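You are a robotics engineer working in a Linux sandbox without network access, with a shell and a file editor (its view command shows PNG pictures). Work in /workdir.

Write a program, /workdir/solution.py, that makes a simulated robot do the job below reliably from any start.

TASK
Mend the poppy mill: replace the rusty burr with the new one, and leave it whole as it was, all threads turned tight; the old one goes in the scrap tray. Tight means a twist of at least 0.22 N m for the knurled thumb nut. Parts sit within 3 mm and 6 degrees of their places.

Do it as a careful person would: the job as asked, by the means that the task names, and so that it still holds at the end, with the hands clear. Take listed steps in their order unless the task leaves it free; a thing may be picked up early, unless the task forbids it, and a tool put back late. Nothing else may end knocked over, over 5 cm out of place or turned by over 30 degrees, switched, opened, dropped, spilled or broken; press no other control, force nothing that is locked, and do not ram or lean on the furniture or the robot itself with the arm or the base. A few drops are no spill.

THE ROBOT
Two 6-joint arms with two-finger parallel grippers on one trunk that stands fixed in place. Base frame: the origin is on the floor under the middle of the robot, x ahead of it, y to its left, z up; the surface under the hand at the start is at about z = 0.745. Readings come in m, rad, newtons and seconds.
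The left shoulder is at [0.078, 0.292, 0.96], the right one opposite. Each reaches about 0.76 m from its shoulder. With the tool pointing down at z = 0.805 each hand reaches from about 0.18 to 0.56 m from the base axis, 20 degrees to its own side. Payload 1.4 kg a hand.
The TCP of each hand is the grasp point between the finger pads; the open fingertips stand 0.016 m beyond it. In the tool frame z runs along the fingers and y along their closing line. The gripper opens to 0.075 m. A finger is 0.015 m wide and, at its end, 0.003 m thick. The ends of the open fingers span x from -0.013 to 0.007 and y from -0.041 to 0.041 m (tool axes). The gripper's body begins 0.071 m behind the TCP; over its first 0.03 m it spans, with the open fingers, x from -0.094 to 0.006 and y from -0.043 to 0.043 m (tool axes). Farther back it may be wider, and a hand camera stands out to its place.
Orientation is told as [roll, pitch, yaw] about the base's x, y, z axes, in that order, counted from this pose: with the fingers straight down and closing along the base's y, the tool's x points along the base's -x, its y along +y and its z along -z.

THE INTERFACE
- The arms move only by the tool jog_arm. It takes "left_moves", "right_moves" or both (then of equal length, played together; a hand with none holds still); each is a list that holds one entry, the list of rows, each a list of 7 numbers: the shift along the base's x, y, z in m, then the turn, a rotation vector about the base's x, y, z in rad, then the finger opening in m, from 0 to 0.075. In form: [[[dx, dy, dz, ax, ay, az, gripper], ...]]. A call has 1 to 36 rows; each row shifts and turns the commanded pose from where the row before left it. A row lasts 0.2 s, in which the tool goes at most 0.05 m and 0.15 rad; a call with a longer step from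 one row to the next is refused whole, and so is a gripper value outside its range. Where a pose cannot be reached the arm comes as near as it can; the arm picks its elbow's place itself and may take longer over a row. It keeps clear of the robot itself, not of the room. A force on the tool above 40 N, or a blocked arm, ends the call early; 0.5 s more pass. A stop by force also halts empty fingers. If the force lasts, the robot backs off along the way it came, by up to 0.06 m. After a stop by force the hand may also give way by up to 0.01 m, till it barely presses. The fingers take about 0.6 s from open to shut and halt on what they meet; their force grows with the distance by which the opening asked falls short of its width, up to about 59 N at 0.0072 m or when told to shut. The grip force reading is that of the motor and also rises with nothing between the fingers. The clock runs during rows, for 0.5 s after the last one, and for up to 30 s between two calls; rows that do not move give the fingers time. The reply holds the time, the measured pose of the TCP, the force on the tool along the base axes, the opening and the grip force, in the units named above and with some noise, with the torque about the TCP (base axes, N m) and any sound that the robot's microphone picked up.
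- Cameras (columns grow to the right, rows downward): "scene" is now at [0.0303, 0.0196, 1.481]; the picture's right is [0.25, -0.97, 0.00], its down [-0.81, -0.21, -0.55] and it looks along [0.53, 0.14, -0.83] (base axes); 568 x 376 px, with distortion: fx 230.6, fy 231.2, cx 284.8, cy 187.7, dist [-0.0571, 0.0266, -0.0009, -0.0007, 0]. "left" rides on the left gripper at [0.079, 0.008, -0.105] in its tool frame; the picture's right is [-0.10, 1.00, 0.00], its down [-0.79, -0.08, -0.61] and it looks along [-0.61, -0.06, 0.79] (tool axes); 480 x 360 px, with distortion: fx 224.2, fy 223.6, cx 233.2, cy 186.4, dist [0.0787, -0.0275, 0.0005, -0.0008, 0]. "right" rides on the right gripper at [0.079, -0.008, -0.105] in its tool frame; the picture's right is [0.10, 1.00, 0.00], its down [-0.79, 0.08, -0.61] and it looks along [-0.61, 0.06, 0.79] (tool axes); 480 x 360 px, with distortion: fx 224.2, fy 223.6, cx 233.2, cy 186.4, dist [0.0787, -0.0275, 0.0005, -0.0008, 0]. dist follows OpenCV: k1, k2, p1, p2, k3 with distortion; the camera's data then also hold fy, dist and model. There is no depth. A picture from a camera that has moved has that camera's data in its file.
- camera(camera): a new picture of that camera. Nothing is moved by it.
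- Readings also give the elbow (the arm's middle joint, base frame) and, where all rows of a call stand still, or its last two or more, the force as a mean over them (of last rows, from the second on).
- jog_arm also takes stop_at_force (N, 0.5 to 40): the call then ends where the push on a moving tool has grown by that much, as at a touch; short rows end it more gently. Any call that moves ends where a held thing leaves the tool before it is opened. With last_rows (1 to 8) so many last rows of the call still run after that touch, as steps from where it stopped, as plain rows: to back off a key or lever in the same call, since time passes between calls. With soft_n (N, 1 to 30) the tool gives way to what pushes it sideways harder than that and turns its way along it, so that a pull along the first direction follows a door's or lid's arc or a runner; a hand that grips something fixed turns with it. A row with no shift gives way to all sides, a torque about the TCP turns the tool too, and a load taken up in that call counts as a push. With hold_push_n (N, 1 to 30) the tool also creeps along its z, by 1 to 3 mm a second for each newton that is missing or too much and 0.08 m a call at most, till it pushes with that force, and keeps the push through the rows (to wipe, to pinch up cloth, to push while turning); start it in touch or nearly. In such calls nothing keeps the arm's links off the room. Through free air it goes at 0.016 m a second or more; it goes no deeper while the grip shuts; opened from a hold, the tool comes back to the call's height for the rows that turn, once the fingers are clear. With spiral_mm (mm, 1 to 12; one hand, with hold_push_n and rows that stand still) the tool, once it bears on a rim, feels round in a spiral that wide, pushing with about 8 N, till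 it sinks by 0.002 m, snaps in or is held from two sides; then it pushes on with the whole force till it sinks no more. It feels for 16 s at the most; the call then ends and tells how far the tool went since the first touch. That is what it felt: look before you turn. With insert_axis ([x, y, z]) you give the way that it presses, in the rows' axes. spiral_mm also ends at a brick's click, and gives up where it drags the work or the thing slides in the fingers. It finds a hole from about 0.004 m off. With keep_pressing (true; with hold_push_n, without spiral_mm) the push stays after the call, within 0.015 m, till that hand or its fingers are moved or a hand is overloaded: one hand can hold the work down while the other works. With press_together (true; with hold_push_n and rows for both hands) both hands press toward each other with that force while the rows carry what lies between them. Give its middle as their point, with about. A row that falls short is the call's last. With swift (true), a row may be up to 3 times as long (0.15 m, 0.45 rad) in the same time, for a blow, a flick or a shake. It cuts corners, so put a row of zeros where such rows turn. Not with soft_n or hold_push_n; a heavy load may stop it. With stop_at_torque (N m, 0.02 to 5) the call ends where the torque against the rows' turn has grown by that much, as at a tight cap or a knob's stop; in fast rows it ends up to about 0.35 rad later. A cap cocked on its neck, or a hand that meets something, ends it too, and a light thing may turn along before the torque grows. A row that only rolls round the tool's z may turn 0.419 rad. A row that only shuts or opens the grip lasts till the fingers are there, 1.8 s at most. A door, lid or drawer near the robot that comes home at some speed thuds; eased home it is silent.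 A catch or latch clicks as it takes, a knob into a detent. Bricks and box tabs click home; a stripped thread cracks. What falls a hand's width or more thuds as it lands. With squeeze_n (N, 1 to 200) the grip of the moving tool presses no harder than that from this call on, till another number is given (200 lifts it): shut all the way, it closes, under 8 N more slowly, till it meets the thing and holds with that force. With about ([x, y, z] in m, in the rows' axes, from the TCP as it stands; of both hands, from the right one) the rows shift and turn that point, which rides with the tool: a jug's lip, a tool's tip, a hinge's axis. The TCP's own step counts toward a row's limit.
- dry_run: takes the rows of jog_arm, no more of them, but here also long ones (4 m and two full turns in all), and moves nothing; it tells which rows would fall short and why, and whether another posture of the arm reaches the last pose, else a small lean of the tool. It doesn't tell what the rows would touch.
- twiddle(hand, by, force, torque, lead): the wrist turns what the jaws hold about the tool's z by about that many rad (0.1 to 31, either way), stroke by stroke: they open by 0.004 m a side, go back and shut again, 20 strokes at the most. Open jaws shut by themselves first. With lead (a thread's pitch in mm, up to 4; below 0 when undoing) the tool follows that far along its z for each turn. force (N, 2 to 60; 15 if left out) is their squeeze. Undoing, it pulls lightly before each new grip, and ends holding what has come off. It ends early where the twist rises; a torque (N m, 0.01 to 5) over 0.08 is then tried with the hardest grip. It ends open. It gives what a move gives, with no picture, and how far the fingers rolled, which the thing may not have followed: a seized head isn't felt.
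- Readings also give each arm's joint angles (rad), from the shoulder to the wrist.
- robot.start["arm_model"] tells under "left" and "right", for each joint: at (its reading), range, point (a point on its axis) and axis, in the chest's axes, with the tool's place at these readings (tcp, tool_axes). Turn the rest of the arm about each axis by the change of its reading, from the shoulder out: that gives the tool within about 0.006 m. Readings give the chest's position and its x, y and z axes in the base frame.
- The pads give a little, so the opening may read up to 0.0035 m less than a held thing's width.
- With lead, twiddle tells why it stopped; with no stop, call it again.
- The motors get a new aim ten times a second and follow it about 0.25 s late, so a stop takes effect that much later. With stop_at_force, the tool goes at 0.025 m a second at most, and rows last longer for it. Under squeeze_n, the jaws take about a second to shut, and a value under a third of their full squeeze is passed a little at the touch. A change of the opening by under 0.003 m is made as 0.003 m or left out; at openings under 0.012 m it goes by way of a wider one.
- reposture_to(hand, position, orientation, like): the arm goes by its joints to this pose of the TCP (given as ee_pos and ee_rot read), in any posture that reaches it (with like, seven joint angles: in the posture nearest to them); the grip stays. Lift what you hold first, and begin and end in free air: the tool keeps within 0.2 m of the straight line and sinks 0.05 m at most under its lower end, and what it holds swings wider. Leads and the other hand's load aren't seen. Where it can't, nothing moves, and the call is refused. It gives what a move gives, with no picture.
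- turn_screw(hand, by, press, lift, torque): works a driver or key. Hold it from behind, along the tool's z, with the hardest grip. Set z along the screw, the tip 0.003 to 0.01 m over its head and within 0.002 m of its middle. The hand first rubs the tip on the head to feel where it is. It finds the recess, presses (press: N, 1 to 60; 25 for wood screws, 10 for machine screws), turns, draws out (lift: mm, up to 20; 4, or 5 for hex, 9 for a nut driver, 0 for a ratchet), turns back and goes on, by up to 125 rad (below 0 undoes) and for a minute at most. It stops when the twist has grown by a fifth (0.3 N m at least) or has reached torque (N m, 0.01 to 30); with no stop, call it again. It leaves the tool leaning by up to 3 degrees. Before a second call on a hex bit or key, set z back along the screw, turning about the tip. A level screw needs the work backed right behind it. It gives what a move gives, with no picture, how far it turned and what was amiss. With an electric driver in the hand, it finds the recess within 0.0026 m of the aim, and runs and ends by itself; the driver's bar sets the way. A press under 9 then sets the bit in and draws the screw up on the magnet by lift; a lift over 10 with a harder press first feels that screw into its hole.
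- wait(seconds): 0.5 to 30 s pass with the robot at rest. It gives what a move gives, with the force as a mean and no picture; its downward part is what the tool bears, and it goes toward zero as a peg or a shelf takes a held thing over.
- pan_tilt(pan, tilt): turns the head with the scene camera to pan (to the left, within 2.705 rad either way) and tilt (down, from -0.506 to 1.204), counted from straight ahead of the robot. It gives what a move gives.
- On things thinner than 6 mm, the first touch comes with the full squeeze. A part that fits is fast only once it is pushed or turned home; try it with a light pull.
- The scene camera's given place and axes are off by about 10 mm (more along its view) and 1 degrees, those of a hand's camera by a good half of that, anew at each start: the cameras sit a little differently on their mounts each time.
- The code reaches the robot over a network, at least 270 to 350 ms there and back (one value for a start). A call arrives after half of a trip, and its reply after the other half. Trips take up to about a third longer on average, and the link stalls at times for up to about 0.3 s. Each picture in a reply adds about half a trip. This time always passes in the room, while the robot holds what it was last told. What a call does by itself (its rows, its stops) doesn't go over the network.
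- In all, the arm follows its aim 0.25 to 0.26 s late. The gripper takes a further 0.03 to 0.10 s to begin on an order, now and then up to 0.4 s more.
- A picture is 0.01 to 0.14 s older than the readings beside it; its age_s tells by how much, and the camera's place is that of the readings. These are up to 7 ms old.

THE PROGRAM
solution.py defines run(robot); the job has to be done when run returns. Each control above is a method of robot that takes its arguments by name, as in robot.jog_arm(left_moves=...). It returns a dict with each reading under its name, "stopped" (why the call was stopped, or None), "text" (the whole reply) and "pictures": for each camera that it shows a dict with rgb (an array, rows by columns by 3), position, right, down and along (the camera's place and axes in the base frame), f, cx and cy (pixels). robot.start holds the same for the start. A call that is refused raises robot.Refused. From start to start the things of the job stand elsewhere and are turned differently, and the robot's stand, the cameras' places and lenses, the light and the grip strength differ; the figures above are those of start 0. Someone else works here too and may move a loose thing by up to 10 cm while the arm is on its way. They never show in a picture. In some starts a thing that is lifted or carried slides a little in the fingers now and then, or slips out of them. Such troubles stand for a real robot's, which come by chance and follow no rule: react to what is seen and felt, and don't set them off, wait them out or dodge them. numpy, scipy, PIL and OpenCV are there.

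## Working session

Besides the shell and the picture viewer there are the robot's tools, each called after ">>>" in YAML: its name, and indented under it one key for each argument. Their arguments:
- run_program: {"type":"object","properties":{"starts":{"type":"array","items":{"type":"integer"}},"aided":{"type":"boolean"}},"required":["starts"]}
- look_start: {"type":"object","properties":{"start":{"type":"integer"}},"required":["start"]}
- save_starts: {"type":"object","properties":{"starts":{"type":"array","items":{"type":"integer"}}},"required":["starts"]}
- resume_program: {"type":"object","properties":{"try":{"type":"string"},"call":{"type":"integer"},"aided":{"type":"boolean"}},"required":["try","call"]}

Start 0 reads:
time_s: 0.0
left_ee_pos: [0.2778, 0.1849, 1.0211]
left_ee_rot: [-0.014, -0.002, -0.002]
left_wrist_force: [-0.6, -0.1, 0.3]
left_ft_torque: [-0.04, -0.01, 0.01]
left_width: 0.075
left_grasp_force: 0.0
left_joint angles: [0.407, 0.058, 0.0, 1.602, 1.475, 1.56, 0.407]
left_elbow: [0.0921, 0.2857, 1.224]
right_ee_pos: [0.3974, -0.2975, 0.8837]
right_ee_rot: [0.009, -0.005, 0.014]
right_wrist_force: [0.0, -0.7, -0.6]
right_ft_torque: [0.0, -0.01, 0.0]
right_width: 0.075
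right_grasp_force: 0.1
right_joint angles: [0.005, 0.464, 0.0, 1.634, 1.038, 1.562, -0.01]
right_elbow: [0.198, -0.2989, 1.1958]
chest position: [0.0001, 0.0, 0.9598]
chest axes: [[1.0, 0.0, 0.0], [0.0, 1.0, 0.0], [0.0, 0.0, 1.0]]
head pan, tilt: [0.251, 0.988]
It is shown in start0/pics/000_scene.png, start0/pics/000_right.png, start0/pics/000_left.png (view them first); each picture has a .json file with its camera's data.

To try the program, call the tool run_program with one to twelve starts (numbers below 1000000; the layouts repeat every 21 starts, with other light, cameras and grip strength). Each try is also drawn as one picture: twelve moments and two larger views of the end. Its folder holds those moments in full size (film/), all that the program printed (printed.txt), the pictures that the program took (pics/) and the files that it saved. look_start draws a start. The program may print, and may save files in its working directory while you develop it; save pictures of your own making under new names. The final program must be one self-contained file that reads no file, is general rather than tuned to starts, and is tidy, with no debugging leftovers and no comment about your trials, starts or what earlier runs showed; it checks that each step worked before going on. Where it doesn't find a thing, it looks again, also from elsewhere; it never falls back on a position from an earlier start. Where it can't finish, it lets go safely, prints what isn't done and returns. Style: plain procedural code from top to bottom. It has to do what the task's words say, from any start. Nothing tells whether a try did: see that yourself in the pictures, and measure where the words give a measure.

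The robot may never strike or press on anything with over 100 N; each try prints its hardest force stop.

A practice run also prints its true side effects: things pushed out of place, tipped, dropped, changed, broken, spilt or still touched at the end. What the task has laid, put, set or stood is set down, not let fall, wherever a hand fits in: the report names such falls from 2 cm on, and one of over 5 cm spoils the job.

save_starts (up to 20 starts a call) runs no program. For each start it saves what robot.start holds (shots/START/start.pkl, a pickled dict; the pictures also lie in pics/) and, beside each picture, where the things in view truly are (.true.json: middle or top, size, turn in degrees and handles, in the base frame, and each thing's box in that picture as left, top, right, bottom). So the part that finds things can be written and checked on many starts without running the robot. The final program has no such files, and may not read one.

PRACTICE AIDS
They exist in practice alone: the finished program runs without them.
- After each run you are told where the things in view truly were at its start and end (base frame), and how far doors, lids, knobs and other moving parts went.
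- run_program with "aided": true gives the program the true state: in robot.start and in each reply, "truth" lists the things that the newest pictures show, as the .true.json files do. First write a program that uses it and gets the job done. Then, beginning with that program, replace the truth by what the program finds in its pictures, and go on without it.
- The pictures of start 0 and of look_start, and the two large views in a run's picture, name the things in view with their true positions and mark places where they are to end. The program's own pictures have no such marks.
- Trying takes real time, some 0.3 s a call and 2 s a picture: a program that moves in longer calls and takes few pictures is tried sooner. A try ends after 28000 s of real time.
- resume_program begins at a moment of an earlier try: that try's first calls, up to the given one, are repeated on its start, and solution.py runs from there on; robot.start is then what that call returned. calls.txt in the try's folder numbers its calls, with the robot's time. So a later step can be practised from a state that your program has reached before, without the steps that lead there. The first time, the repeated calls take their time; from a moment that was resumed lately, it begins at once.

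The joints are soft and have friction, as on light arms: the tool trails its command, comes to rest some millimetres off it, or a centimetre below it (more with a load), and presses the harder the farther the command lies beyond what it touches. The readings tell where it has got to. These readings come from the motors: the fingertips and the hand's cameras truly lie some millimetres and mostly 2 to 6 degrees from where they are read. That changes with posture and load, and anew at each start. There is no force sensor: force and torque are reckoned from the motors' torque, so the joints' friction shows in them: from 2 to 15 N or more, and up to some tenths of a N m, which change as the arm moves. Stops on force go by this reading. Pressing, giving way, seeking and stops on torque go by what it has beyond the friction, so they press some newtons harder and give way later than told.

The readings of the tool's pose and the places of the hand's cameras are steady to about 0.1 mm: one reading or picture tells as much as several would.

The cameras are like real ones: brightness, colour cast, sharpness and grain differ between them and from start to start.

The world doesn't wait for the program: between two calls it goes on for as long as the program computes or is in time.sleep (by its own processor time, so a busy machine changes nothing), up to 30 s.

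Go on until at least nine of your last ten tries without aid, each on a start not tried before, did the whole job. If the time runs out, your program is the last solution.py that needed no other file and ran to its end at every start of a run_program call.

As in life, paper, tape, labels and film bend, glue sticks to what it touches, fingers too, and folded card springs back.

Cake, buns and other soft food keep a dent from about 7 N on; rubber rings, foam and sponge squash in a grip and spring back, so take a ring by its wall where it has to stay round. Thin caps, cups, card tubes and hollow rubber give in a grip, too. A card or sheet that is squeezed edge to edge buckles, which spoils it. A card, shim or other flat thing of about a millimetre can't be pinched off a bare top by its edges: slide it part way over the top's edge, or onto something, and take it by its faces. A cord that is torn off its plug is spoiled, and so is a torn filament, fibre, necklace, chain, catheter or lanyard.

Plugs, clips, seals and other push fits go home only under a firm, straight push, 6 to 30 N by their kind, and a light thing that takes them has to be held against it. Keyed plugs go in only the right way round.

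```bash
cd /workdir; ls -laR . | head -60; cat start0/pics/*.json; nproc; free -g; python3 -c "import cv2, scipy, numpy; print(cv2.__version__, scipy.__version__, numpy.__version__)"
```

```text
.:
total 16
drwxr-xr-x  4 agent agent 4096 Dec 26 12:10 .
drwxr-xr-x 22 root  root  4096 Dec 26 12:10 ..
drwxr-xr-x  2 agent agent 4096 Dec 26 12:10 pics
drwxr-xr-x  3 agent agent 4096 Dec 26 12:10 start0

./pics:
total 8
drwxr-xr-x 2 agent agent 4096 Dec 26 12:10 .
drwxr-xr-x 4 agent agent 4096 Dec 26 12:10 ..

./start0:
total 12
drwxr-xr-x 3 agent agent 4096 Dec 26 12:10 .
drwxr-xr-x 4 agent agent 4096 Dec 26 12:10 ..
drwxr-xr-x 2 agent agent 4096 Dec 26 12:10 pics

./start0/pics:
total 860
drwxr-xr-x 2 agent agent   4096 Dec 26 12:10 .
drwxr-xr-x 3 agent agent   4096 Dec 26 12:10 ..
-rw-r--r-- 1 agent agent    278 Jan  1  1970 000_left.json
-rw-r--r-- 1 agent agent 270246 Jan  1  1970 000_left.png
-rw-r--r-- 1 agent agent    277 Jan  1  1970 000_right.json
-rw-r--r-- 1 agent agent 252370 Jan  1  1970 000_right.png
-rw-r--r-- 1 agent agent    277 Jan  1  1970 000_scene.json
-rw-r--r-- 1 agent agent 334974 Jan  1  1970 000_scene.png
{"position": [0.1988, 0.1928, 1.1258], "right": [0.0961, 0.9954, -0.0122], "down": [0.7852, -0.0682, 0.6156], "along": [0.6118, -0.0687, -0.788], "f": 224.2, "cx": 233.2, "cy": 186.4, "fy": 223.6, "dist": [0.0787, -0.0275, 0.0005, -0.0008, 0], "model": "radial", "age_s": 0.017}{"position": [0.3188, -0.3068, 0.9878], "right": [-0.1146, 0.9934, 0.0079], "down": [0.7817, 0.0853, 0.6178], "along": [0.613, 0.0771, -0.7863], "f": 224.2, "cx": 233.2, "cy": 186.4, "fy": 223.6, "dist": [0.0787, -0.0275, 0.0005, -0.0008, 0], "model": "radial", "age_s": 0.041}{"position": [0.0303, 0.0196, 1.481], "right": [0.2487, -0.9686, 0.0], "down": [-0.8085, -0.2076, -0.5507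], "along": [0.5334, 0.1369, -0.8347], "f": 230.6, "cx": 284.8, "cy": 187.7, "fy": 231.2, "dist": [-0.0571, 0.0266, -0.0009, -0.0007, 0], "model": "radial", "age_s": 0.017}2
               total        used        free      shared  buff/cache   available
Mem:               3           0           3           0           0           3
Swap:              0           0           0
4.12.0 1.16.1 2.3.5
```

View /workdir/start0/pics/000_scene.png

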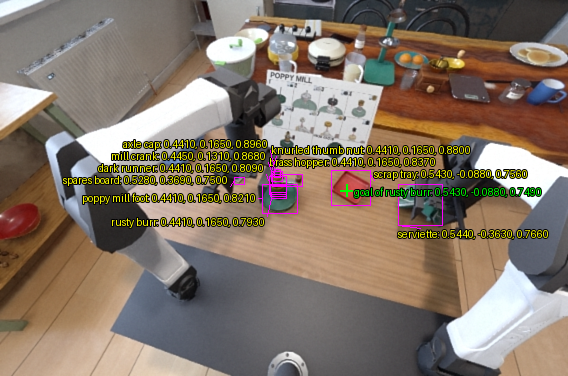

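View /workdir/start0/pics/000_right.png

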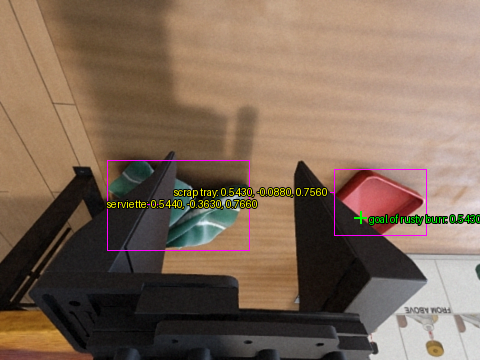

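View /workdir/start0/pics/000_left.png

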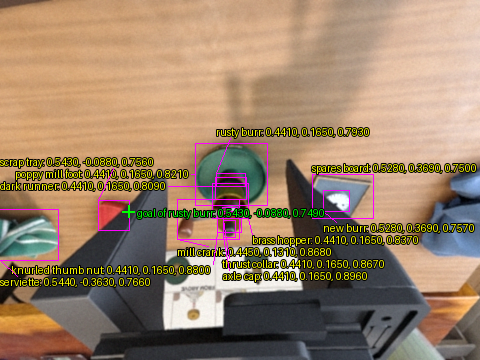

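>>> save_starts:
  starts: [0,1,2,3,4,5,6,7,8,9,10,11,12,13,14,15,16,17,18,19]

```text
shots/0: start.pkl, pics/000_scene.true.json, pics/000_right.true.json, pics/000_left.true.json
shots/1: start.pkl, pics/000_scene.true.json, pics/000_right.true.json, pics/000_left.true.json
shots/2: start.pkl, pics/000_scene.true.json, pics/000_right.true.json, pics/000_left.true.json
shots/3: start.pkl, pics/000_scene.true.json, pics/000_right.true.json, pics/000_left.true.json
shots/4: start.pkl, pics/000_scene.true.json, pics/000_right.true.json, pics/000_left.true.json
shots/5: start.pkl, pics/000_scene.true.json, pics/000_right.true.json, pics/000_left.true.json
shots/6: start.pkl, pics/000_scene.true.json, pics/000_right.true.json, pics/000_left.true.json
shots/7: start.pkl, pics/000_scene.true.json, pics/000_right.true.json, pics/000_left.true.json
shots/8: start.pkl, pics/000_scene.true.json, pics/000_right.true.json, pics/000_left.true.json
shots/9: start.pkl, pics/000_scene.true.json, pics/000_right.true.json, pics/000_left.true.json
shots/10: start.pkl, pics/000_scene.true.json, pics/000_right.true.json, pics/000_left.true.json
shots/11: start.pkl, pics/000_scene.true.json, pics/000_right.true.json, pics/000_left.true.json
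shots/12: start.pkl, pics/000_scene.true.json, pics/000_right.true.json, pics/000_left.true.json
shots/13: start.pkl, pics/000_scene.true.json, pics/000_right.true.json, pics/000_left.true.json
shots/14: start.pkl, pics/000_scene.true.json, pics/000_right.true.json, pics/000_left.true.json
shots/15: start.pkl, pics/000_scene.true.json, pics/000_right.true.json, pics/000_left.true.json
shots/16: start.pkl, pics/000_scene.true.json, pics/000_right.true.json, pics/000_left.true.json
shots/17: start.pkl, pics/000_scene.true.json, pics/000_right.true.json, pics/000_left.true.json
shots/18: start.pkl, pics/000_scene.true.json, pics/000_right.true.json, pics/000_left.true.json
shots/19: start.pkl, pics/000_scene.true.json, pics/000_right.true.json, pics/000_left.true.json
```

>>> look_start:
  start: 1

```text
time_s: 0.0
left_ee_pos: [0.3193, 0.2309, 1.021]
left_ee_rot: [-0.011, -0.003, -0.007]
left_wrist_force: [-0.4, 1.4, 0.3]
left_ft_torque: [-0.02, 0.0, 0.01]
left_width: 0.075
left_grasp_force: 0.1
left_joint angles: [0.22, 0.155, 0.0, 1.494, 1.487, 1.562, 0.213]
left_elbow: [0.12, 0.2869, 1.221]
right_ee_pos: [0.3974, -0.3004, 0.8837]
right_ee_rot: [-0.012, -0.007, 0.018]
right_wrist_force: [-0.5, 0.0, -0.3]
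right_ft_torque: [-0.01, 0.0, 0.0]
right_width: 0.075
right_grasp_force: 0.1
right_joint angles: [0.007, 0.463, 0.0, 1.635, 1.035, 1.583, -0.012]
right_elbow: [0.198, -0.299, 1.196]
chest position: [-0.0001, 0.0001, 0.9601]
chest axes: [[1.0, 0.0, 0.0], [0.0, 1.0, 0.0], [0.0, 0.0, 1.0]]
head pan, tilt: [0.429, 1.049]
pictures: runs/002_start1/pics/000_scene.png, runs/002_start1/pics/000_right.png, runs/002_start1/pics/000_left.png
```

```bash
cd /workdir; ls shots/0 shots/0/pics; cat shots/0/pics/000_scene.true.json; echo; cat shots/0/pics/000_left.true.json; python3 -c "
import pickle
s=pickle.load(open('shots/0/start.pkl','rb'))
for k,v in s.items():
    if k!='pictures': print(k, repr(v))
for k,v in s['pictures'].items(): print(k,{a:b for a,b in v.items() if a!='rgb'})
"
```

```text
shots/0:
pics
start.pkl

shots/0/pics:
000_left.json
000_left.png
000_left.true.json
000_right.json
000_right.png
000_right.true.json
000_scene.json
000_scene.png
000_scene.true.json
{"time_s": 0.0, "things": [{"name": "poppy mill foot", "centre": [0.441, 0.165, 0.821], "size": [0.136, 0.136, 0.152], "yaw": -83.0, "tilt": 0, "foot_top_z": [0.745, 0.897], "box": [262, 184, 297, 213]}, {"name": "new burr", "centre": [0.528, 0.369, 0.757], "size": [0.054, 0.054, 0.012], "yaw": -105.0, "tilt": 0, "foot_top_z": [0.751, 0.763]}, {"name": "dark runner", "centre": [0.441, 0.165, 0.809], "size": [0.054, 0.051, 0.02], "yaw": -83.0, "tilt": 0, "foot_top_z": [0.799, 0.819], "box": [270, 185, 286, 196]}, {"name": "brass hopper", "centre": [0.441, 0.165, 0.837], "size": [0.058, 0.055, 0.047], "yaw": -83.0, "tilt": 0, "foot_top_z": [0.813, 0.86], "box": [269, 176, 286, 194]}, {"name": "mill crank", "centre": [0.445, 0.131, 0.868], "size": [0.097, 0.03, 0.049], "yaw": -83.0, "tilt": 0, "foot_top_z": [0.844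, 0.893], "box": [272, 174, 302, 186]}, {"name": "thrust collar", "centre": [0.441, 0.165, 0.867], "size": [0.024, 0.024, 0.012], "yaw": -83.0, "tilt": 0, "foot_top_z": [0.861, 0.873]}, {"name": "knurled thumb nut", "centre": [0.441, 0.165, 0.88], "size": [0.036, 0.034, 0.014], "yaw": -83.0, "tilt": 0, "foot_top_z": [0.873, 0.887], "box": [271, 171, 282, 181]}, {"name": "axle cap", "centre": [0.441, 0.165, 0.896], "size": [0.018, 0.018, 0.016], "yaw": -83.0, "tilt": 0, "foot_top_z": [0.888, 0.904], "box": [274, 169, 280, 177]}, {"name": "rusty burr", "centre": [0.441, 0.165, 0.793], "size": [0.054, 0.054, 0.012], "yaw": -83.0, "tilt": 0, "foot_top_z": [0.787, 0.799], "box": [271, 192, 286, 198]}, {"name": "scrap", "top": [0.543, -0.088, 0.749], "size": [0.104, 0.104], "yaw": -113.0}, {"name": "serviette", "centre": [0.544, -0.363, 0.766], "corners": [[0.617, -0.308, 0.746], [0.504, -0.263, 0.758], [0.471, -0.401, 0.753], [0.545, -0.443, 0.761]], "top_z": 0.809, "own_corners": [[0.512, -0.341, 0.746], [0.521, -0.447, 0.746], [0.634, -0.363, 0.757], [0.534, -0.266, 0.746]], "lies_open": 0.22, "box": [398, 184, 442, 225]}, {"name": "scrap tray", "centre": [0.543, -0.088, 0.756], "size": [0.11, 0.11, 0.022], "yaw": -113.0, "tilt": 0, "foot_top_z": [0.745, 0.767], "box": [331, 170, 370, 205]}, {"name": "spares board", "centre": [0.528, 0.369, 0.75], "size": [0.11, 0.11, 0.01], "yaw": -105.0, "tilt": 0, "foot_top_z": [0.745, 0.755], "box": [234, 177, 244, 184]}]}
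{"time_s": 0.0, "things": [{"name": "poppy mill foot", "centre": [0.441, 0.165, 0.821], "size": [0.136, 0.136, 0.152], "yaw": -83.0, "tilt": 0, "foot_top_z": [0.745, 0.897], "box": [195, 143, 267, 205]}, {"name": "new burr", "centre": [0.528, 0.369, 0.757], "size": [0.054, 0.054, 0.012], "yaw": -105.0, "tilt": 0, "foot_top_z": [0.751, 0.763], "box": [323, 190, 349, 211]}, {"name": "dark runner", "centre": [0.441, 0.165, 0.809], "size": [0.054, 0.051, 0.02], "yaw": -83.0, "tilt": 0, "foot_top_z": [0.799, 0.819], "box": [215, 177, 246, 199]}, {"name": "brass hopper", "centre": [0.441, 0.165, 0.837], "size": [0.058, 0.055, 0.047], "yaw": -83.0, "tilt": 0, "foot_top_z": [0.813, 0.86], "box": [212, 183, 248, 218]}, {"name": "mill crank", "centre": [0.445, 0.131, 0.868], "size": [0.097, 0.03, 0.049], "yaw": -83.0, "tilt": 0, "foot_top_z": [0.844, 0.893], "box": [177, 199, 239, 239]}, {"name": "thrust collar", "centre": [0.441, 0.165, 0.867], "size": [0.024, 0.024, 0.012], "yaw": -83.0, "tilt": 0, "foot_top_z": [0.861, 0.873], "box": [222, 207, 237, 213]}, {"name": "knurled thumb nut", "centre": [0.441, 0.165, 0.88], "size": [0.036, 0.034, 0.014], "yaw": -83.0, "tilt": 0, "foot_top_z": [0.873, 0.887], "box": [217, 211, 241, 232]}, {"name": "axle cap", "centre": [0.441, 0.165, 0.896], "size": [0.018, 0.018, 0.016], "yaw": -83.0, "tilt": 0, "foot_top_z": [0.888, 0.904], "box": [223, 220, 235, 237]}, {"name": "rusty burr", "centre": [0.441, 0.165, 0.793], "size": [0.054, 0.054, 0.012], "yaw": -83.0, "tilt": 0, "foot_top_z": [0.787, 0.799], "box": [216, 173, 245, 186]}, {"name": "scrap", "top": [0.543, -0.088, 0.749], "size": [0.104, 0.104], "yaw": -113.0}, {"name": "serviette", "centre": [0.544, -0.363, 0.766], "corners": [[0.617, -0.308, 0.746], [0.504, -0.263, 0.758], [0.471, -0.401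, 0.753], [0.545, -0.443, 0.761]], "top_z": 0.809, "own_corners": [[0.512, -0.341, 0.746], [0.521, -0.447, 0.746], [0.634, -0.363, 0.757], [0.534, -0.266, 0.746]], "lies_open": 0.22, "box": [-24, 209, 58, 260]}, {"name": "scrap tray", "centre": [0.543, -0.088, 0.756], "size": [0.11, 0.11, 0.022], "yaw": -113.0, "tilt": 0, "foot_top_z": [0.745, 0.767], "box": [98, 200, 129, 230]}, {"name": "spares board", "centre": [0.528, 0.369, 0.75], "size": [0.11, 0.11, 0.01], "yaw": -105.0, "tilt": 0, "foot_top_z": [0.745, 0.755], "box": [312, 174, 373, 218]}]}stopped None
text 'time_s: 0.0\nleft_ee_pos: [0.2778, 0.1849, 1.0211]\nleft_ee_rot: [-0.014, -0.002, -0.002]\nleft_wrist_force: [-0.6, -0.1, 0.3]\nleft_ft_torque: [-0.04, -0.01, 0.01]\nleft_width: 0.075\nleft_grasp_force: 0.0\nleft_joint angles: [0.407, 0.058, 0.0, 1.602, 1.475, 1.56, 0.407]\nleft_elbow: [0.0921, 0.2857, 1.224]\nright_ee_pos: [0.3974, -0.2975, 0.8837]\nright_ee_rot: [0.009, -0.005, 0.014]\nright_wrist_force: [0.0, -0.7, -0.6]\nright_ft_torque: [0.0, -0.01, 0.0]\nright_width: 0.075\nright_grasp_force: 0.1\nright_joint angles: [0.005, 0.464, 0.0, 1.634, 1.038, 1.562, -0.01]\nright_elbow: [0.198, -0.2989, 1.1958]\nchest position: [0.0001, 0.0, 0.9598]\nchest axes: [[1.0, 0.0, 0.0], [0.0, 1.0, 0.0], [0.0, 0.0, 1.0]]\nhead pan, tilt: [0.251, 0.988]'
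time_s 0.0
left_ee_pos [0.2778, 0.1849, 1.0211]
left_ee_rot [-0.014, -0.002, -0.002]
left_wrist_force [-0.6, -0.1, 0.3]
left_ft_torque [-0.04, -0.01, 0.01]
left_width 0.075
left_grasp_force 0.0
left_joint angles [0.407, 0.058, 0.0, 1.602, 1.475, 1.56, 0.407]
left_elbow [0.0921, 0.2857, 1.224]
right_ee_pos [0.3974, -0.2975, 0.8837]
right_ee_rot [0.009, -0.005, 0.014]
right_wrist_force [0.0, -0.7, -0.6]
right_ft_torque [0.0, -0.01, 0.0]
right_width 0.075
right_grasp_force 0.1
right_joint angles [0.005, 0.464, 0.0, 1.634, 1.038, 1.562, -0.01]
right_elbow [0.198, -0.2989, 1.1958]
chest position [0.0001, 0.0, 0.9598]
chest axes [[1.0, 0.0, 0.0], [0.0, 1.0, 0.0], [0.0, 0.0, 1.0]]
head pan, tilt [0.251, 0.988]
arm_model {'left': {'at': [0.40719, 0.05672, 0.0, 1.60256, 1.4748, 1.55945, 0.40631], 'range': [[-2.58309, 3.01942], [-1.53589, 2.05949], [0.0, 0.0], [0.03491, 3.05433], [-1.53589, 1.53589], [0.03491, 3.10669], [-2.05949, 2.05949]], 'point': [[0.06, 0.3, -0.0409], [0.0784, 0.2921, 0.0], [0.0784, 0.2921, 0.0], [0.0921, 0.2861, 0.2636], [0.3211, 0.1874, 0.3017], [0.3578, 0.1715, 0.228], [0.3217, 0.1867, 0.1924]], 'axis': [[0.0, 0.0, -1.0], [0.396, 0.9182, 0.0], [0.0, 0.0, 0.0], [0.396, 0.9182, 0.0], [0.396, 0.9182, 0.0], [0.9182, -0.396, 0.0075], [-0.0024, 0.0133, 0.9999]], 'slides': [False, False, False, False, False, False, False], 'tcp': [0.278, 0.185, 0.0613], 'tool_axes': [[-1.0, 0.0009, -0.0024], [0.001, 0.9999, -0.0133], [0.0024, -0.0133, -0.9999]]}, 'right': {'at': [0.00471, 0.46461, 0.0, 1.63415, 1.03777, 1.56242, -0.00995], 'range': [[-2.58309, 3.01942], [-1.53589, 2.05949], [0.0, 0.0], [0.03491, 3.05433], [-1.53589, 1.53589], [0.03491, 3.10669], [-2.05949, 2.05949]], 'point': [[0.06, -0.3, -0.0409], [0.08, -0.2999, 0.0], [0.08, -0.2999, 0.0], [0.1983, -0.2993, 0.236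], [0.4402, -0.2982, 0.1644], [0.48, -0.298, 0.0906], [0.4407, -0.2979, 0.0551]], 'axis': [[0.0, 0.0, 1.0], [-0.0048, 1.0, 0.0], [0.0, 0.0, 0.0], [-0.0048, 1.0, 0.0], [-0.0048, 1.0, 0.0], [-1.0, -0.0048, -0.0051], [0.0051, 0.0083, -1.0]], 'slides': [False, False, False, False, False, False, False], 'tcp': [0.3974, -0.2974, -0.0761], 'tool_axes': [[-0.9999, -0.0148, -0.0052], [-0.0148, 0.9999, 0.0083], [0.0051, 0.0083, -1.0]]}}
scene {'position': array([0.0303, 0.0196, 1.481 ]), 'right': array([ 0.2487, -0.9686,  0.    ]), 'down': array([-0.8085, -0.2076, -0.5507]), 'along': array([ 0.5334,  0.1369, -0.8347]), 'f': 230.6, 'cx': 284.8, 'cy': 187.7, 'fy': 231.2, 'dist': array([-0.0571,  0.0266, -0.0009, -0.0007,  0.    ]), 'model': 'radial', 'age_s': 0.017}
right {'position': array([ 0.3188, -0.3068,  0.9878]), 'right': array([-0.1146,  0.9934,  0.0079]), 'down': array([0.7817, 0.0853, 0.6178]), 'along': array([ 0.613 ,  0.0771, -0.7863]), 'f': 224.2, 'cx': 233.2, 'cy': 186.4, 'fy': 223.6, 'dist': array([ 0.0787, -0.0275,  0.0005, -0.0008,  0.    ]), 'model': 'radial', 'age_s': 0.041}
left {'position': array([0.1988, 0.1928, 1.1258]), 'right': array([ 0.0961,  0.9954, -0.0122]), 'down': array([ 0.7852, -0.0682,  0.6156]), 'along': array([ 0.6118, -0.0687, -0.788 ]), 'f': 224.2, 'cx': 233.2, 'cy': 186.4, 'fy': 223.6, 'dist': array([ 0.0787, -0.0275,  0.0005, -0.0008,  0.    ]), 'model': 'radial', 'age_s': 0.017}
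```

View /workdir/shots/0/pics/000_scene.png

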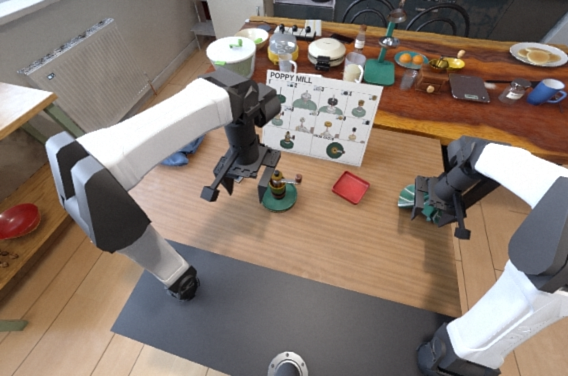

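```bash
cd /workdir; cat > tab.py <<'E'
import json,glob,pickle
for s in range(20):
    th={}
    for c in ['scene','left','right']:
        for t in json.load(open(f'shots/{s}/pics/000_{c}.true.json'))['things']:
            th[t['name']]=t
    st=pickle.load(open(f'shots/{s}/start.pkl','rb'))
    print('---',s, st['left_ee_pos'],st['right_ee_pos'],st['head pan, tilt'], st['chest position'])
    for n,t in th.items():
        if n=='scrap': continue
        print('   ',n,t.get('centre'),t.get('size'),t.get('yaw'),t.get('foot_top_z'))
E
python3 tab.py
```

```text
--- 0 [0.2778, 0.1849, 1.0211] [0.3974, -0.2975, 0.8837] [0.251, 0.988] [0.0001, 0.0, 0.9598]
    poppy mill foot [0.441, 0.165, 0.821] [0.136, 0.136, 0.152] -83.0 [0.745, 0.897]
    new burr [0.528, 0.369, 0.757] [0.054, 0.054, 0.012] -105.0 [0.751, 0.763]
    dark runner [0.441, 0.165, 0.809] [0.054, 0.051, 0.02] -83.0 [0.799, 0.819]
    brass hopper [0.441, 0.165, 0.837] [0.058, 0.055, 0.047] -83.0 [0.813, 0.86]
    mill crank [0.445, 0.131, 0.868] [0.097, 0.03, 0.049] -83.0 [0.844, 0.893]
    thrust collar [0.441, 0.165, 0.867] [0.024, 0.024, 0.012] -83.0 [0.861, 0.873]
    knurled thumb nut [0.441, 0.165, 0.88] [0.036, 0.034, 0.014] -83.0 [0.873, 0.887]
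    axle cap [0.441, 0.165, 0.896] [0.018, 0.018, 0.016] -83.0 [0.888, 0.904]
    rusty burr [0.441, 0.165, 0.793] [0.054, 0.054, 0.012] -83.0 [0.787, 0.799]
    serviette [0.544, -0.363, 0.766] None None None
    scrap tray [0.543, -0.088, 0.756] [0.11, 0.11, 0.022] -113.0 [0.745, 0.767]
    spares board [0.528, 0.369, 0.75] [0.11, 0.11, 0.01] -105.0 [0.745, 0.755]
--- 1 [0.3193, 0.2309, 1.021] [0.3974, -0.3004, 0.8837] [0.429, 1.049] [-0.0001, 0.0001, 0.9601]
    poppy mill foot [0.456, 0.171, 0.821] [0.136, 0.136, 0.152] -109.0 [0.745, 0.897]
    new burr [0.5, 0.398, 0.757] [0.054, 0.054, 0.012] -30.0 [0.751, 0.763]
    dark runner [0.456, 0.171, 0.809] [0.054, 0.051, 0.02] -109.0 [0.799, 0.819]
    brass hopper [0.456, 0.171, 0.837] [0.058, 0.055, 0.047] -109.0 [0.813, 0.86]
    mill crank [0.445, 0.14, 0.868] [0.097, 0.03, 0.049] -109.0 [0.844, 0.893]
    thrust collar [0.456, 0.171, 0.867] [0.024, 0.024, 0.012] -109.0 [0.861, 0.873]
    knurled thumb nut [0.456, 0.171, 0.88] [0.036, 0.034, 0.014] -109.0 [0.873, 0.887]
    axle cap [0.456, 0.171, 0.896] [0.018, 0.018, 0.016] -109.0 [0.888, 0.904]
    rusty burr [0.456, 0.171, 0.793] [0.054, 0.054, 0.012] -109.0 [0.787, 0.799]
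    serviette [0.544, -0.363, 0.766] None None None
    scrap tray [0.504, -0.092, 0.756] [0.11, 0.11, 0.022] -102.0 [0.745, 0.767]
    spares board [0.527, 0.38, 0.75] [0.11, 0.11, 0.01] -79.0 [0.745, 0.755]
--- 2 [0.2748, 0.1902, 1.021] [0.3979, -0.2992, 0.8842] [0.037, 1.121] [0.0001, -0.0002, 0.9599]
    poppy mill foot [0.309, 0.133, 0.821] [0.136, 0.136, 0.152] -77.0 [0.745, 0.897]
    new burr [0.524, 0.298, 0.757] [0.054, 0.054, 0.012] -91.0 [0.751, 0.763]
    dark runner [0.309, 0.132, 0.809] [0.054, 0.051, 0.02] -77.0 [0.799, 0.819]
    brass hopper [0.309, 0.132, 0.837] [0.058, 0.055, 0.047] -77.0 [0.813, 0.86]
    mill crank [0.317, 0.1, 0.868] [0.097, 0.03, 0.049] -77.0 [0.844, 0.893]
    knurled thumb nut [0.309, 0.133, 0.88] [0.036, 0.034, 0.014] -77.0 [0.873, 0.887]
    axle cap [0.309, 0.133, 0.896] [0.018, 0.018, 0.016] -77.0 [0.888, 0.904]
    rusty burr [0.309, 0.132, 0.793] [0.054, 0.054, 0.012] -77.0 [0.787, 0.799]
    serviette [0.544, -0.413, 0.766] None None None
    scrap tray [0.498, -0.144, 0.756] [0.11, 0.11, 0.022] -95.0 [0.745, 0.767]
    spares board [0.524, 0.298, 0.75] [0.11, 0.11, 0.01] -91.0 [0.745, 0.755]
--- 3 [0.3033, 0.2516, 1.0209] [0.3977, -0.3043, 0.8842] [0.204, 0.949] [-0.0001, -0.0, 0.9601]
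    poppy mill foot [0.486, 0.23, 0.821] [0.136, 0.136, 0.152] -114.0 [0.745, 0.897]
    new burr [0.553, 0.46, 0.757] [0.054, 0.054, 0.012] 147.0 [0.751, 0.763]
    dark runner [0.486, 0.23, 0.809] [0.054, 0.051, 0.02] -114.0 [0.799, 0.819]
    brass hopper [0.486, 0.23, 0.837] [0.058, 0.055, 0.047] -114.0 [0.813, 0.86]
    mill crank [0.473, 0.199, 0.868] [0.097, 0.03, 0.049] -114.0 [0.844, 0.893]
    thrust collar [0.486, 0.23, 0.867] [0.024, 0.024, 0.012] -114.0 [0.861, 0.873]
    knurled thumb nut [0.486, 0.23, 0.88] [0.036, 0.034, 0.014] -114.0 [0.873, 0.887]
    axle cap [0.486, 0.23, 0.896] [0.018, 0.018, 0.016] -114.0 [0.888, 0.904]
    rusty burr [0.486, 0.23, 0.793] [0.054, 0.054, 0.012] -114.0 [0.787, 0.799]
    serviette [0.544, -0.313, 0.766] None None None
    scrap tray [0.496, -0.053, 0.756] [0.11, 0.11, 0.022] -81.0 [0.745, 0.767]
    spares board [0.528, 0.442, 0.75] [0.11, 0.11, 0.01] -105.0 [0.745, 0.755]
--- 4 [0.2516, 0.4728, 1.0177] [0.2581, -0.0915, 1.0209] [0.234, 1.0] [0.0, -0.0, 0.96]
    poppy mill foot [0.456, 0.07, 0.821] [0.136, 0.136, 0.152] -70.0 [0.745, 0.897]
    new burr [0.541, 0.294, 0.757] [0.054, 0.054, 0.012] -143.0 [0.751, 0.763]
    dark runner [0.456, 0.07, 0.809] [0.054, 0.051, 0.02] -70.0 [0.799, 0.819]
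    brass hopper [0.456, 0.07, 0.837] [0.058, 0.055, 0.047] -70.0 [0.813, 0.86]
    mill crank [0.468, 0.038, 0.868] [0.097, 0.03, 0.049] -70.0 [0.844, 0.893]
    thrust collar [0.456, 0.07, 0.867] [0.024, 0.024, 0.012] -70.0 [0.861, 0.873]
    knurled thumb nut [0.456, 0.07, 0.88] [0.036, 0.034, 0.014] -70.0 [0.873, 0.887]
    axle cap [0.456, 0.07, 0.896] [0.018, 0.018, 0.016] -70.0 [0.888, 0.904]
    rusty burr [0.456, 0.07, 0.793] [0.054, 0.054, 0.012] -70.0 [0.787, 0.799]
    scrap tray [0.506, -0.124, 0.756] [0.11, 0.11, 0.022] -77.0 [0.745, 0.767]
    spares board [0.52, 0.3, 0.75] [0.11, 0.11, 0.01] -89.0 [0.745, 0.755]
    blue shorts [0.589, 0.625, 0.78] None None None
--- 5 [0.2869, 0.1668, 1.0217] [0.2687, -0.0688, 1.0209] [0.202, 0.935] [-0.0, 0.0001, 0.96]
    poppy mill foot [0.504, 0.134, 0.821] [0.136, 0.136, 0.152] -103.0 [0.745, 0.897]
    new burr [0.534, 0.31, 0.757] [0.054, 0.054, 0.012] -107.0 [0.751, 0.763]
    dark runner [0.504, 0.134, 0.809] [0.054, 0.051, 0.02] -103.0 [0.799, 0.819]
    brass hopper [0.504, 0.134, 0.837] [0.058, 0.055, 0.047] -103.0 [0.813, 0.86]
    mill crank [0.497, 0.101, 0.868] [0.097, 0.03, 0.049] -103.0 [0.844, 0.893]
    thrust collar [0.504, 0.134, 0.867] [0.024, 0.024, 0.012] -103.0 [0.861, 0.873]
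    knurled thumb nut [0.504, 0.134, 0.88] [0.036, 0.034, 0.014] -103.0 [0.873, 0.887]
    axle cap [0.504, 0.134, 0.896] [0.018, 0.018, 0.016] -103.0 [0.888, 0.904]
    rusty burr [0.504, 0.134, 0.793] [0.054, 0.054, 0.012] -103.0 [0.787, 0.799]
    scrap tray [0.536, -0.087, 0.756] [0.11, 0.11, 0.022] -65.0 [0.745, 0.767]
    spares board [0.534, 0.31, 0.75] [0.11, 0.11, 0.01] -107.0 [0.745, 0.755]
--- 6 [0.2173, 0.5066, 1.0223] [0.2637, -0.0645, 1.0211] [0.187, 0.967] [-0.0001, 0.0002, 0.96]
    poppy mill foot [0.473, 0.162, 0.821] [0.136, 0.136, 0.152] -121.0 [0.745, 0.897]
    new burr [0.507, 0.335, 0.757] [0.054, 0.054, 0.012] 135.0 [0.751, 0.763]
    dark runner [0.473, 0.162, 0.809] [0.054, 0.051, 0.02] -121.0 [0.799, 0.819]
    brass hopper [0.473, 0.162, 0.837] [0.058, 0.055, 0.047] -121.0 [0.813, 0.86]
    mill crank [0.456, 0.134, 0.868] [0.097, 0.03, 0.049] -121.0 [0.844, 0.893]
    thrust collar [0.473, 0.162, 0.867] [0.024, 0.024, 0.012] -121.0 [0.861, 0.873]
    knurled thumb nut [0.473, 0.162, 0.88] [0.036, 0.034, 0.014] -121.0 [0.873, 0.887]
    axle cap [0.473, 0.162, 0.896] [0.018, 0.018, 0.016] -121.0 [0.888, 0.904]
    rusty burr [0.473, 0.162, 0.793] [0.054, 0.054, 0.012] -121.0 [0.787, 0.799]
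    scrap tray [0.501, -0.065, 0.756] [0.11, 0.11, 0.022] -74.0 [0.745, 0.767]
--- 7 [0.2907, 0.1695, 1.0207] [0.259, -0.0866, 1.0214] [0.12, 1.051] [-0.0, -0.0, 0.9599]
    poppy mill foot [0.38, 0.061, 0.821] [0.136, 0.136, 0.152] -102.0 [0.745, 0.897]
    new burr [0.552, 0.265, 0.757] [0.054, 0.054, 0.012] 34.0 [0.751, 0.763]
    dark runner [0.38, 0.061, 0.809] [0.054, 0.051, 0.02] -102.0 [0.799, 0.819]
    brass hopper [0.38, 0.061, 0.837] [0.058, 0.055, 0.047] -102.0 [0.813, 0.86]
    mill crank [0.373, 0.029, 0.868] [0.097, 0.03, 0.049] -102.0 [0.844, 0.893]
    thrust collar [0.38, 0.061, 0.867] [0.024, 0.024, 0.012] -102.0 [0.861, 0.873]
    knurled thumb nut [0.38, 0.061, 0.88] [0.036, 0.034, 0.014] -102.0 [0.873, 0.887]
    axle cap [0.38, 0.061, 0.896] [0.018, 0.018, 0.016] -102.0 [0.888, 0.904]
    rusty burr [0.38, 0.061, 0.793] [0.054, 0.054, 0.012] -102.0 [0.787, 0.799]
    spares board [0.528, 0.271, 0.75] [0.11, 0.11, 0.01] -113.0 [0.745, 0.755]
    scrap tray [0.545, -0.127, 0.756] [0.11, 0.11, 0.022] -98.0 [0.745, 0.767]
--- 8 [0.2689, 0.4503, 1.0183] [0.2996, -0.1471, 1.0212] [0.262, 0.935] [0.0, -0.0001, 0.9599]
    poppy mill foot [0.45, 0.021, 0.821] [0.136, 0.136, 0.152] -88.0 [0.745, 0.897]
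    new burr [0.527, 0.227, 0.757] [0.054, 0.054, 0.012] -109.0 [0.751, 0.763]
    dark runner [0.45, 0.021, 0.809] [0.054, 0.051, 0.02] -88.0 [0.799, 0.819]
    brass hopper [0.45, 0.021, 0.837] [0.058, 0.055, 0.047] -88.0 [0.813, 0.86]
    mill crank [0.451, -0.012, 0.868] [0.097, 0.03, 0.049] -88.0 [0.844, 0.893]
    thrust collar [0.45, 0.021, 0.867] [0.024, 0.024, 0.012] -88.0 [0.861, 0.873]
    knurled thumb nut [0.45, 0.021, 0.88] [0.036, 0.034, 0.014] -88.0 [0.873, 0.887]
    axle cap [0.45, 0.021, 0.896] [0.018, 0.018, 0.016] -88.0 [0.888, 0.904]
    rusty burr [0.45, 0.021, 0.793] [0.054, 0.054, 0.012] -88.0 [0.787, 0.799]
    scrap tray [0.526, -0.201, 0.756] [0.11, 0.11, 0.022] -115.0 [0.745, 0.767]
    blue shorts [0.589, 0.575, 0.78] None None None
    spares board [0.527, 0.227, 0.75] [0.11, 0.11, 0.01] -109.0 [0.745, 0.755]
--- 9 [0.2626, 0.4596, 1.0182] [0.2986, -0.1568, 1.0234] [-0.188, 0.86] [-0.0001, -0.0001, 0.96]
    poppy mill foot [0.469, 0.048, 0.821] [0.136, 0.136, 0.152] -73.0 [0.745, 0.897]
    new burr [0.52, 0.298, 0.757] [0.054, 0.054, 0.012] -109.0 [0.751, 0.763]
    dark runner [0.469, 0.048, 0.809] [0.054, 0.051, 0.02] -73.0 [0.799, 0.819]
    brass hopper [0.469, 0.048, 0.837] [0.058, 0.055, 0.047] -73.0 [0.813, 0.86]
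    mill crank [0.479, 0.016, 0.868] [0.097, 0.03, 0.049] -73.0 [0.844, 0.893]
    thrust collar [0.469, 0.048, 0.867] [0.024, 0.024, 0.012] -73.0 [0.861, 0.873]
    knurled thumb nut [0.469, 0.048, 0.88] [0.036, 0.034, 0.014] -73.0 [0.873, 0.887]
    axle cap [0.469, 0.048, 0.896] [0.018, 0.018, 0.016] -73.0 [0.888, 0.904]
    rusty burr [0.469, 0.048, 0.793] [0.054, 0.054, 0.012] -73.0 [0.787, 0.799]
    scrap tray [0.564, -0.206, 0.756] [0.11, 0.11, 0.022] -71.0 [0.745, 0.767]
    spares board [0.52, 0.298, 0.75] [0.11, 0.11, 0.01] -109.0 [0.745, 0.755]
    blue shorts [0.589, 0.575, 0.78] None None None
--- 10 [0.236, 0.4892, 1.0189] [0.2594, -0.0859, 1.0213] [0.166, 0.962] [0.0001, 0.0, 0.9598]
    poppy mill foot [0.479, 0.128, 0.821] [0.136, 0.136, 0.152] -87.0 [0.745, 0.897]
    new burr [0.593, 0.325, 0.757] [0.054, 0.054, 0.012] -95.0 [0.751, 0.763]
    dark runner [0.479, 0.128, 0.809] [0.054, 0.051, 0.02] -87.0 [0.799, 0.819]
    brass hopper [0.479, 0.128, 0.837] [0.058, 0.055, 0.047] -87.0 [0.813, 0.86]
    mill crank [0.481, 0.095, 0.868] [0.097, 0.03, 0.049] -87.0 [0.844, 0.893]
    thrust collar [0.479, 0.128, 0.867] [0.024, 0.024, 0.012] -87.0 [0.861, 0.873]
    knurled thumb nut [0.479, 0.128, 0.88] [0.036, 0.034, 0.014] -87.0 [0.873, 0.887]
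    axle cap [0.479, 0.128, 0.896] [0.018, 0.018, 0.016] -87.0 [0.888, 0.904]
    rusty burr [0.479, 0.128, 0.793] [0.054, 0.054, 0.012] -87.0 [0.787, 0.799]
--- 11 [0.2727, 0.1958, 1.0208] [0.2557, -0.096, 1.0216] [0.106, 0.993] [-0.0002, 0.0, 0.9599]
    poppy mill foot [0.453, 0.112, 0.821] [0.136, 0.136, 0.152] -26.0 [0.745, 0.897]
    new burr [0.549, 0.317, 0.757] [0.054, 0.054, 0.012] -103.0 [0.751, 0.763]
    dark runner [0.453, 0.112, 0.809] [0.054, 0.051, 0.02] -26.0 [0.799, 0.819]
    brass hopper [0.453, 0.112, 0.837] [0.058, 0.055, 0.047] -26.0 [0.813, 0.86]
    mill crank [0.483, 0.097, 0.868] [0.097, 0.03, 0.049] -26.0 [0.844, 0.893]
    thrust collar [0.453, 0.112, 0.867] [0.024, 0.024, 0.012] -26.0 [0.861, 0.873]
    knurled thumb nut [0.453, 0.112, 0.88] [0.036, 0.034, 0.014] -26.0 [0.873, 0.887]
    axle cap [0.453, 0.112, 0.896] [0.018, 0.018, 0.016] -26.0 [0.888, 0.904]
    rusty burr [0.453, 0.112, 0.793] [0.054, 0.054, 0.012] -26.0 [0.787, 0.799]
    spares board [0.549, 0.317, 0.75] [0.11, 0.11, 0.01] -103.0 [0.745, 0.755]
    scrap tray [0.582, -0.133, 0.756] [0.11, 0.11, 0.022] -67.0 [0.745, 0.767]
--- 12 [0.2666, 0.0655, 1.0214] [0.313, -0.24, 1.0209] [-0.11, 1.012] [0.0001, 0.0, 0.9599]
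    poppy mill foot [0.44, -0.034, 0.821] [0.136, 0.136, 0.152] -52.0 [0.745, 0.897]
    new burr [0.54, 0.156, 0.757] [0.054, 0.054, 0.012] -119.0 [0.751, 0.763]
    dark runner [0.44, -0.034, 0.809] [0.054, 0.051, 0.02] -52.0 [0.799, 0.819]
    brass hopper [0.44, -0.034, 0.837] [0.058, 0.055, 0.047] -52.0 [0.813, 0.86]
    mill crank [0.461, -0.06, 0.868] [0.097, 0.03, 0.049] -52.0 [0.844, 0.893]
    thrust collar [0.44, -0.034, 0.867] [0.024, 0.024, 0.012] -52.0 [0.861, 0.873]
    knurled thumb nut [0.44, -0.034, 0.88] [0.036, 0.034, 0.014] -52.0 [0.873, 0.887]
    axle cap [0.44, -0.034, 0.896] [0.018, 0.018, 0.016] -52.0 [0.888, 0.904]
    rusty burr [0.44, -0.034, 0.793] [0.054, 0.054, 0.012] -52.0 [0.787, 0.799]
    scrap tray [0.558, -0.236, 0.756] [0.11, 0.11, 0.022] -73.0 [0.745, 0.767]
    spares board [0.527, 0.182, 0.75] [0.11, 0.11, 0.01] -99.0 [0.745, 0.755]
    serviette [0.544, -0.513, 0.766] None None None
--- 13 [0.3035, 0.3032, 1.0216] [0.3972, -0.3033, 0.8842] [0.222, 0.99] [0.0001, -0.0, 0.9599]
    poppy mill foot [0.439, 0.184, 0.821] [0.136, 0.136, 0.152] -108.0 [0.745, 0.897]
    new burr [0.601, 0.443, 0.757] [0.054, 0.054, 0.012] -92.0 [0.751, 0.763]
    dark runner [0.439, 0.184, 0.809] [0.054, 0.051, 0.02] -108.0 [0.799, 0.819]
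    brass hopper [0.439, 0.184, 0.837] [0.058, 0.055, 0.047] -108.0 [0.813, 0.86]
    mill crank [0.428, 0.152, 0.868] [0.097, 0.03, 0.049] -108.0 [0.844, 0.893]
    knurled thumb nut [0.439, 0.184, 0.88] [0.036, 0.034, 0.014] -108.0 [0.873, 0.887]
    axle cap [0.439, 0.184, 0.896] [0.018, 0.018, 0.016] -108.0 [0.888, 0.904]
    rusty burr [0.439, 0.184, 0.793] [0.054, 0.054, 0.012] -108.0 [0.787, 0.799]
    serviette [0.594, -0.313, 0.766] None None None
    scrap tray [0.605, -0.048, 0.756] [0.11, 0.11, 0.022] -88.0 [0.745, 0.767]
    spares board [0.601, 0.443, 0.75] [0.11, 0.11, 0.01] -92.0 [0.745, 0.755]
--- 14 [0.3185, 0.283, 1.0205] [0.2662, -0.061, 1.021] [0.302, 0.944] [-0.0001, 0.0001, 0.96]
    poppy mill foot [0.49, 0.184, 0.821] [0.136, 0.136, 0.152] -61.0 [0.745, 0.897]
    new burr [0.492, 0.394, 0.757] [0.054, 0.054, 0.012] -36.0 [0.751, 0.763]
    dark runner [0.49, 0.184, 0.809] [0.054, 0.051, 0.02] -61.0 [0.799, 0.819]
    brass hopper [0.49, 0.184, 0.837] [0.058, 0.055, 0.047] -61.0 [0.813, 0.86]
    mill crank [0.506, 0.155, 0.868] [0.097, 0.03, 0.049] -61.0 [0.844, 0.893]
    thrust collar [0.49, 0.184, 0.867] [0.024, 0.024, 0.012] -61.0 [0.861, 0.873]
    knurled thumb nut [0.49, 0.184, 0.88] [0.036, 0.034, 0.014] -61.0 [0.873, 0.887]
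    axle cap [0.49, 0.184, 0.896] [0.018, 0.018, 0.016] -61.0 [0.888, 0.904]
    rusty burr [0.49, 0.184, 0.793] [0.054, 0.054, 0.012] -61.0 [0.787, 0.799]
    spares board [0.517, 0.388, 0.75] [0.11, 0.11, 0.01] -88.0 [0.745, 0.755]
    scrap tray [0.543, -0.052, 0.756] [0.11, 0.11, 0.022] -106.0 [0.745, 0.767]
    serviette [0.544, -0.313, 0.766] None None None
--- 15 [0.2533, 0.4714, 1.0174] [0.2575, -0.0922, 1.0209] [0.194, 0.981] [-0.0001, -0.0001, 0.9599]
    poppy mill foot [0.47, 0.065, 0.821] [0.136, 0.136, 0.152] -33.0 [0.745, 0.897]
    new burr [0.503, 0.317, 0.757] [0.054, 0.054, 0.012] 102.0 [0.751, 0.763]
    dark runner [0.47, 0.065, 0.809] [0.054, 0.051, 0.02] -33.0 [0.799, 0.819]
    brass hopper [0.47, 0.065, 0.837] [0.058, 0.055, 0.047] -33.0 [0.813, 0.86]
    mill crank [0.498, 0.046, 0.868] [0.097, 0.03, 0.049] -33.0 [0.844, 0.893]
    thrust collar [0.47, 0.065, 0.867] [0.024, 0.024, 0.012] -33.0 [0.861, 0.873]
    knurled thumb nut [0.47, 0.065, 0.88] [0.036, 0.034, 0.014] -33.0 [0.873, 0.887]
    axle cap [0.47, 0.065, 0.896] [0.018, 0.018, 0.016] -33.0 [0.888, 0.904]
    rusty burr [0.47, 0.065, 0.793] [0.054, 0.054, 0.012] -33.0 [0.787, 0.799]
    scrap tray [0.544, -0.132, 0.756] [0.11, 0.11, 0.022] -89.0 [0.745, 0.767]
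    spares board [0.52, 0.341, 0.75] [0.11, 0.11, 0.01] -80.0 [0.745, 0.755]
    blue shorts [0.589, 0.625, 0.78] None None None
--- 16 [0.276, 0.1866, 1.0205] [0.3969, -0.3009, 0.8844] [0.433, 0.906] [-0.0001, 0.0, 0.9599]
    poppy mill foot [0.453, 0.112, 0.821] [0.136, 0.136, 0.152] -82.0 [0.745, 0.897]
    new burr [0.519, 0.317, 0.757] [0.054, 0.054, 0.012] 3.0 [0.751, 0.763]
    dark runner [0.453, 0.112, 0.809] [0.054, 0.051, 0.02] -82.0 [0.799, 0.819]
    brass hopper [0.453, 0.112, 0.837] [0.058, 0.055, 0.047] -82.0 [0.813, 0.86]
    mill crank [0.457, 0.079, 0.868] [0.097, 0.03, 0.049] -82.0 [0.844, 0.893]
    thrust collar [0.453, 0.112, 0.867] [0.024, 0.024, 0.012] -82.0 [0.861, 0.873]
    knurled thumb nut [0.453, 0.112, 0.88] [0.036, 0.034, 0.014] -82.0 [0.873, 0.887]
    axle cap [0.453, 0.112, 0.896] [0.018, 0.018, 0.016] -82.0 [0.888, 0.904]
    rusty burr [0.453, 0.112, 0.793] [0.054, 0.054, 0.012] -82.0 [0.787, 0.799]
    serviette [0.544, -0.413, 0.766] None None None
    scrap tray [0.5, -0.057, 0.756] [0.11, 0.11, 0.022] -77.0 [0.745, 0.767]
    spares board [0.517, 0.33, 0.75] [0.11, 0.11, 0.01] -100.0 [0.745, 0.755]
--- 17 [0.289, 0.2653, 1.0202] [0.3974, -0.3018, 0.884] [0.342, 0.798] [0.0003, -0.0, 0.9601]
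    poppy mill foot [0.522, 0.173, 0.821] [0.136, 0.136, 0.152] -101.0 [0.745, 0.897]
    new burr [0.563, 0.379, 0.757] [0.054, 0.054, 0.012] -42.0 [0.751, 0.763]
    dark runner [0.522, 0.173, 0.809] [0.054, 0.051, 0.02] -101.0 [0.799, 0.819]
    brass hopper [0.522, 0.173, 0.837] [0.058, 0.055, 0.047] -101.0 [0.813, 0.86]
    mill crank [0.516, 0.14, 0.868] [0.097, 0.03, 0.049] -101.0 [0.844, 0.893]
    thrust collar [0.522, 0.173, 0.867] [0.024, 0.024, 0.012] -101.0 [0.861, 0.873]
    knurled thumb nut [0.522, 0.173, 0.88] [0.036, 0.034, 0.014] -101.0 [0.873, 0.887]
    axle cap [0.522, 0.173, 0.896] [0.018, 0.018, 0.016] -101.0 [0.888, 0.904]
    rusty burr [0.522, 0.173, 0.793] [0.054, 0.054, 0.012] -101.0 [0.787, 0.799]
    serviette [0.594, -0.363, 0.766] None None None
    scrap tray [0.564, -0.051, 0.756] [0.11, 0.11, 0.022] -115.0 [0.745, 0.767]
    spares board [0.576, 0.382, 0.75] [0.11, 0.11, 0.01] -58.0 [0.745, 0.755]
--- 18 [0.2982, 0.2618, 1.0203] [0.3974, -0.302, 0.8838] [0.347, 0.97] [-0.0001, -0.0002, 0.9599]
    poppy mill foot [0.442, 0.155, 0.821] [0.136, 0.136, 0.152] -100.0 [0.745, 0.897]
    new burr [0.526, 0.353, 0.757] [0.054, 0.054, 0.012] -96.0 [0.751, 0.763]
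    dark runner [0.442, 0.154, 0.809] [0.054, 0.051, 0.02] -100.0 [0.799, 0.819]
    brass hopper [0.442, 0.154, 0.837] [0.058, 0.055, 0.047] -100.0 [0.813, 0.86]
    mill crank [0.436, 0.122, 0.868] [0.097, 0.03, 0.049] -100.0 [0.844, 0.893]
    knurled thumb nut [0.442, 0.155, 0.88] [0.036, 0.034, 0.014] -100.0 [0.873, 0.887]
    axle cap [0.442, 0.155, 0.896] [0.018, 0.018, 0.016] -100.0 [0.888, 0.904]
    rusty burr [0.442, 0.154, 0.793] [0.054, 0.054, 0.012] -100.0 [0.787, 0.799]
    serviette [0.544, -0.363, 0.766] None None None
    scrap tray [0.51, -0.009, 0.756] [0.11, 0.11, 0.022] -84.0 [0.745, 0.767]
    spares board [0.523, 0.33, 0.75] [0.11, 0.11, 0.01] -95.0 [0.745, 0.755]
--- 19 [0.2728, 0.1951, 1.0207] [0.3975, -0.3036, 0.8839] [0.188, 0.976] [0.0002, 0.0001, 0.9599]
    poppy mill foot [0.466, 0.15, 0.821] [0.136, 0.136, 0.152] -126.0 [0.745, 0.897]
    dark runner [0.466, 0.15, 0.809] [0.054, 0.051, 0.02] -126.0 [0.799, 0.819]
    brass hopper [0.466, 0.15, 0.837] [0.058, 0.055, 0.047] -126.0 [0.813, 0.86]
    mill crank [0.446, 0.123, 0.868] [0.097, 0.03, 0.049] -126.0 [0.844, 0.893]
    thrust collar [0.466, 0.15, 0.867] [0.024, 0.024, 0.012] -126.0 [0.861, 0.873]
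    knurled thumb nut [0.466, 0.15, 0.88] [0.036, 0.034, 0.014] -126.0 [0.873, 0.887]
    axle cap [0.466, 0.15, 0.896] [0.018, 0.018, 0.016] -126.0 [0.888, 0.904]
    rusty burr [0.466, 0.15, 0.793] [0.054, 0.054, 0.012] -126.0 [0.787, 0.799]
    serviette [0.544, -0.363, 0.766] None None None
    scrap tray [0.533, -0.072, 0.756] [0.11, 0.11, 0.022] -78.0 [0.745, 0.767]
    spares board [0.552, 0.376, 0.75] [0.11, 0.11, 0.01] -95.0 [0.745, 0.755]
```

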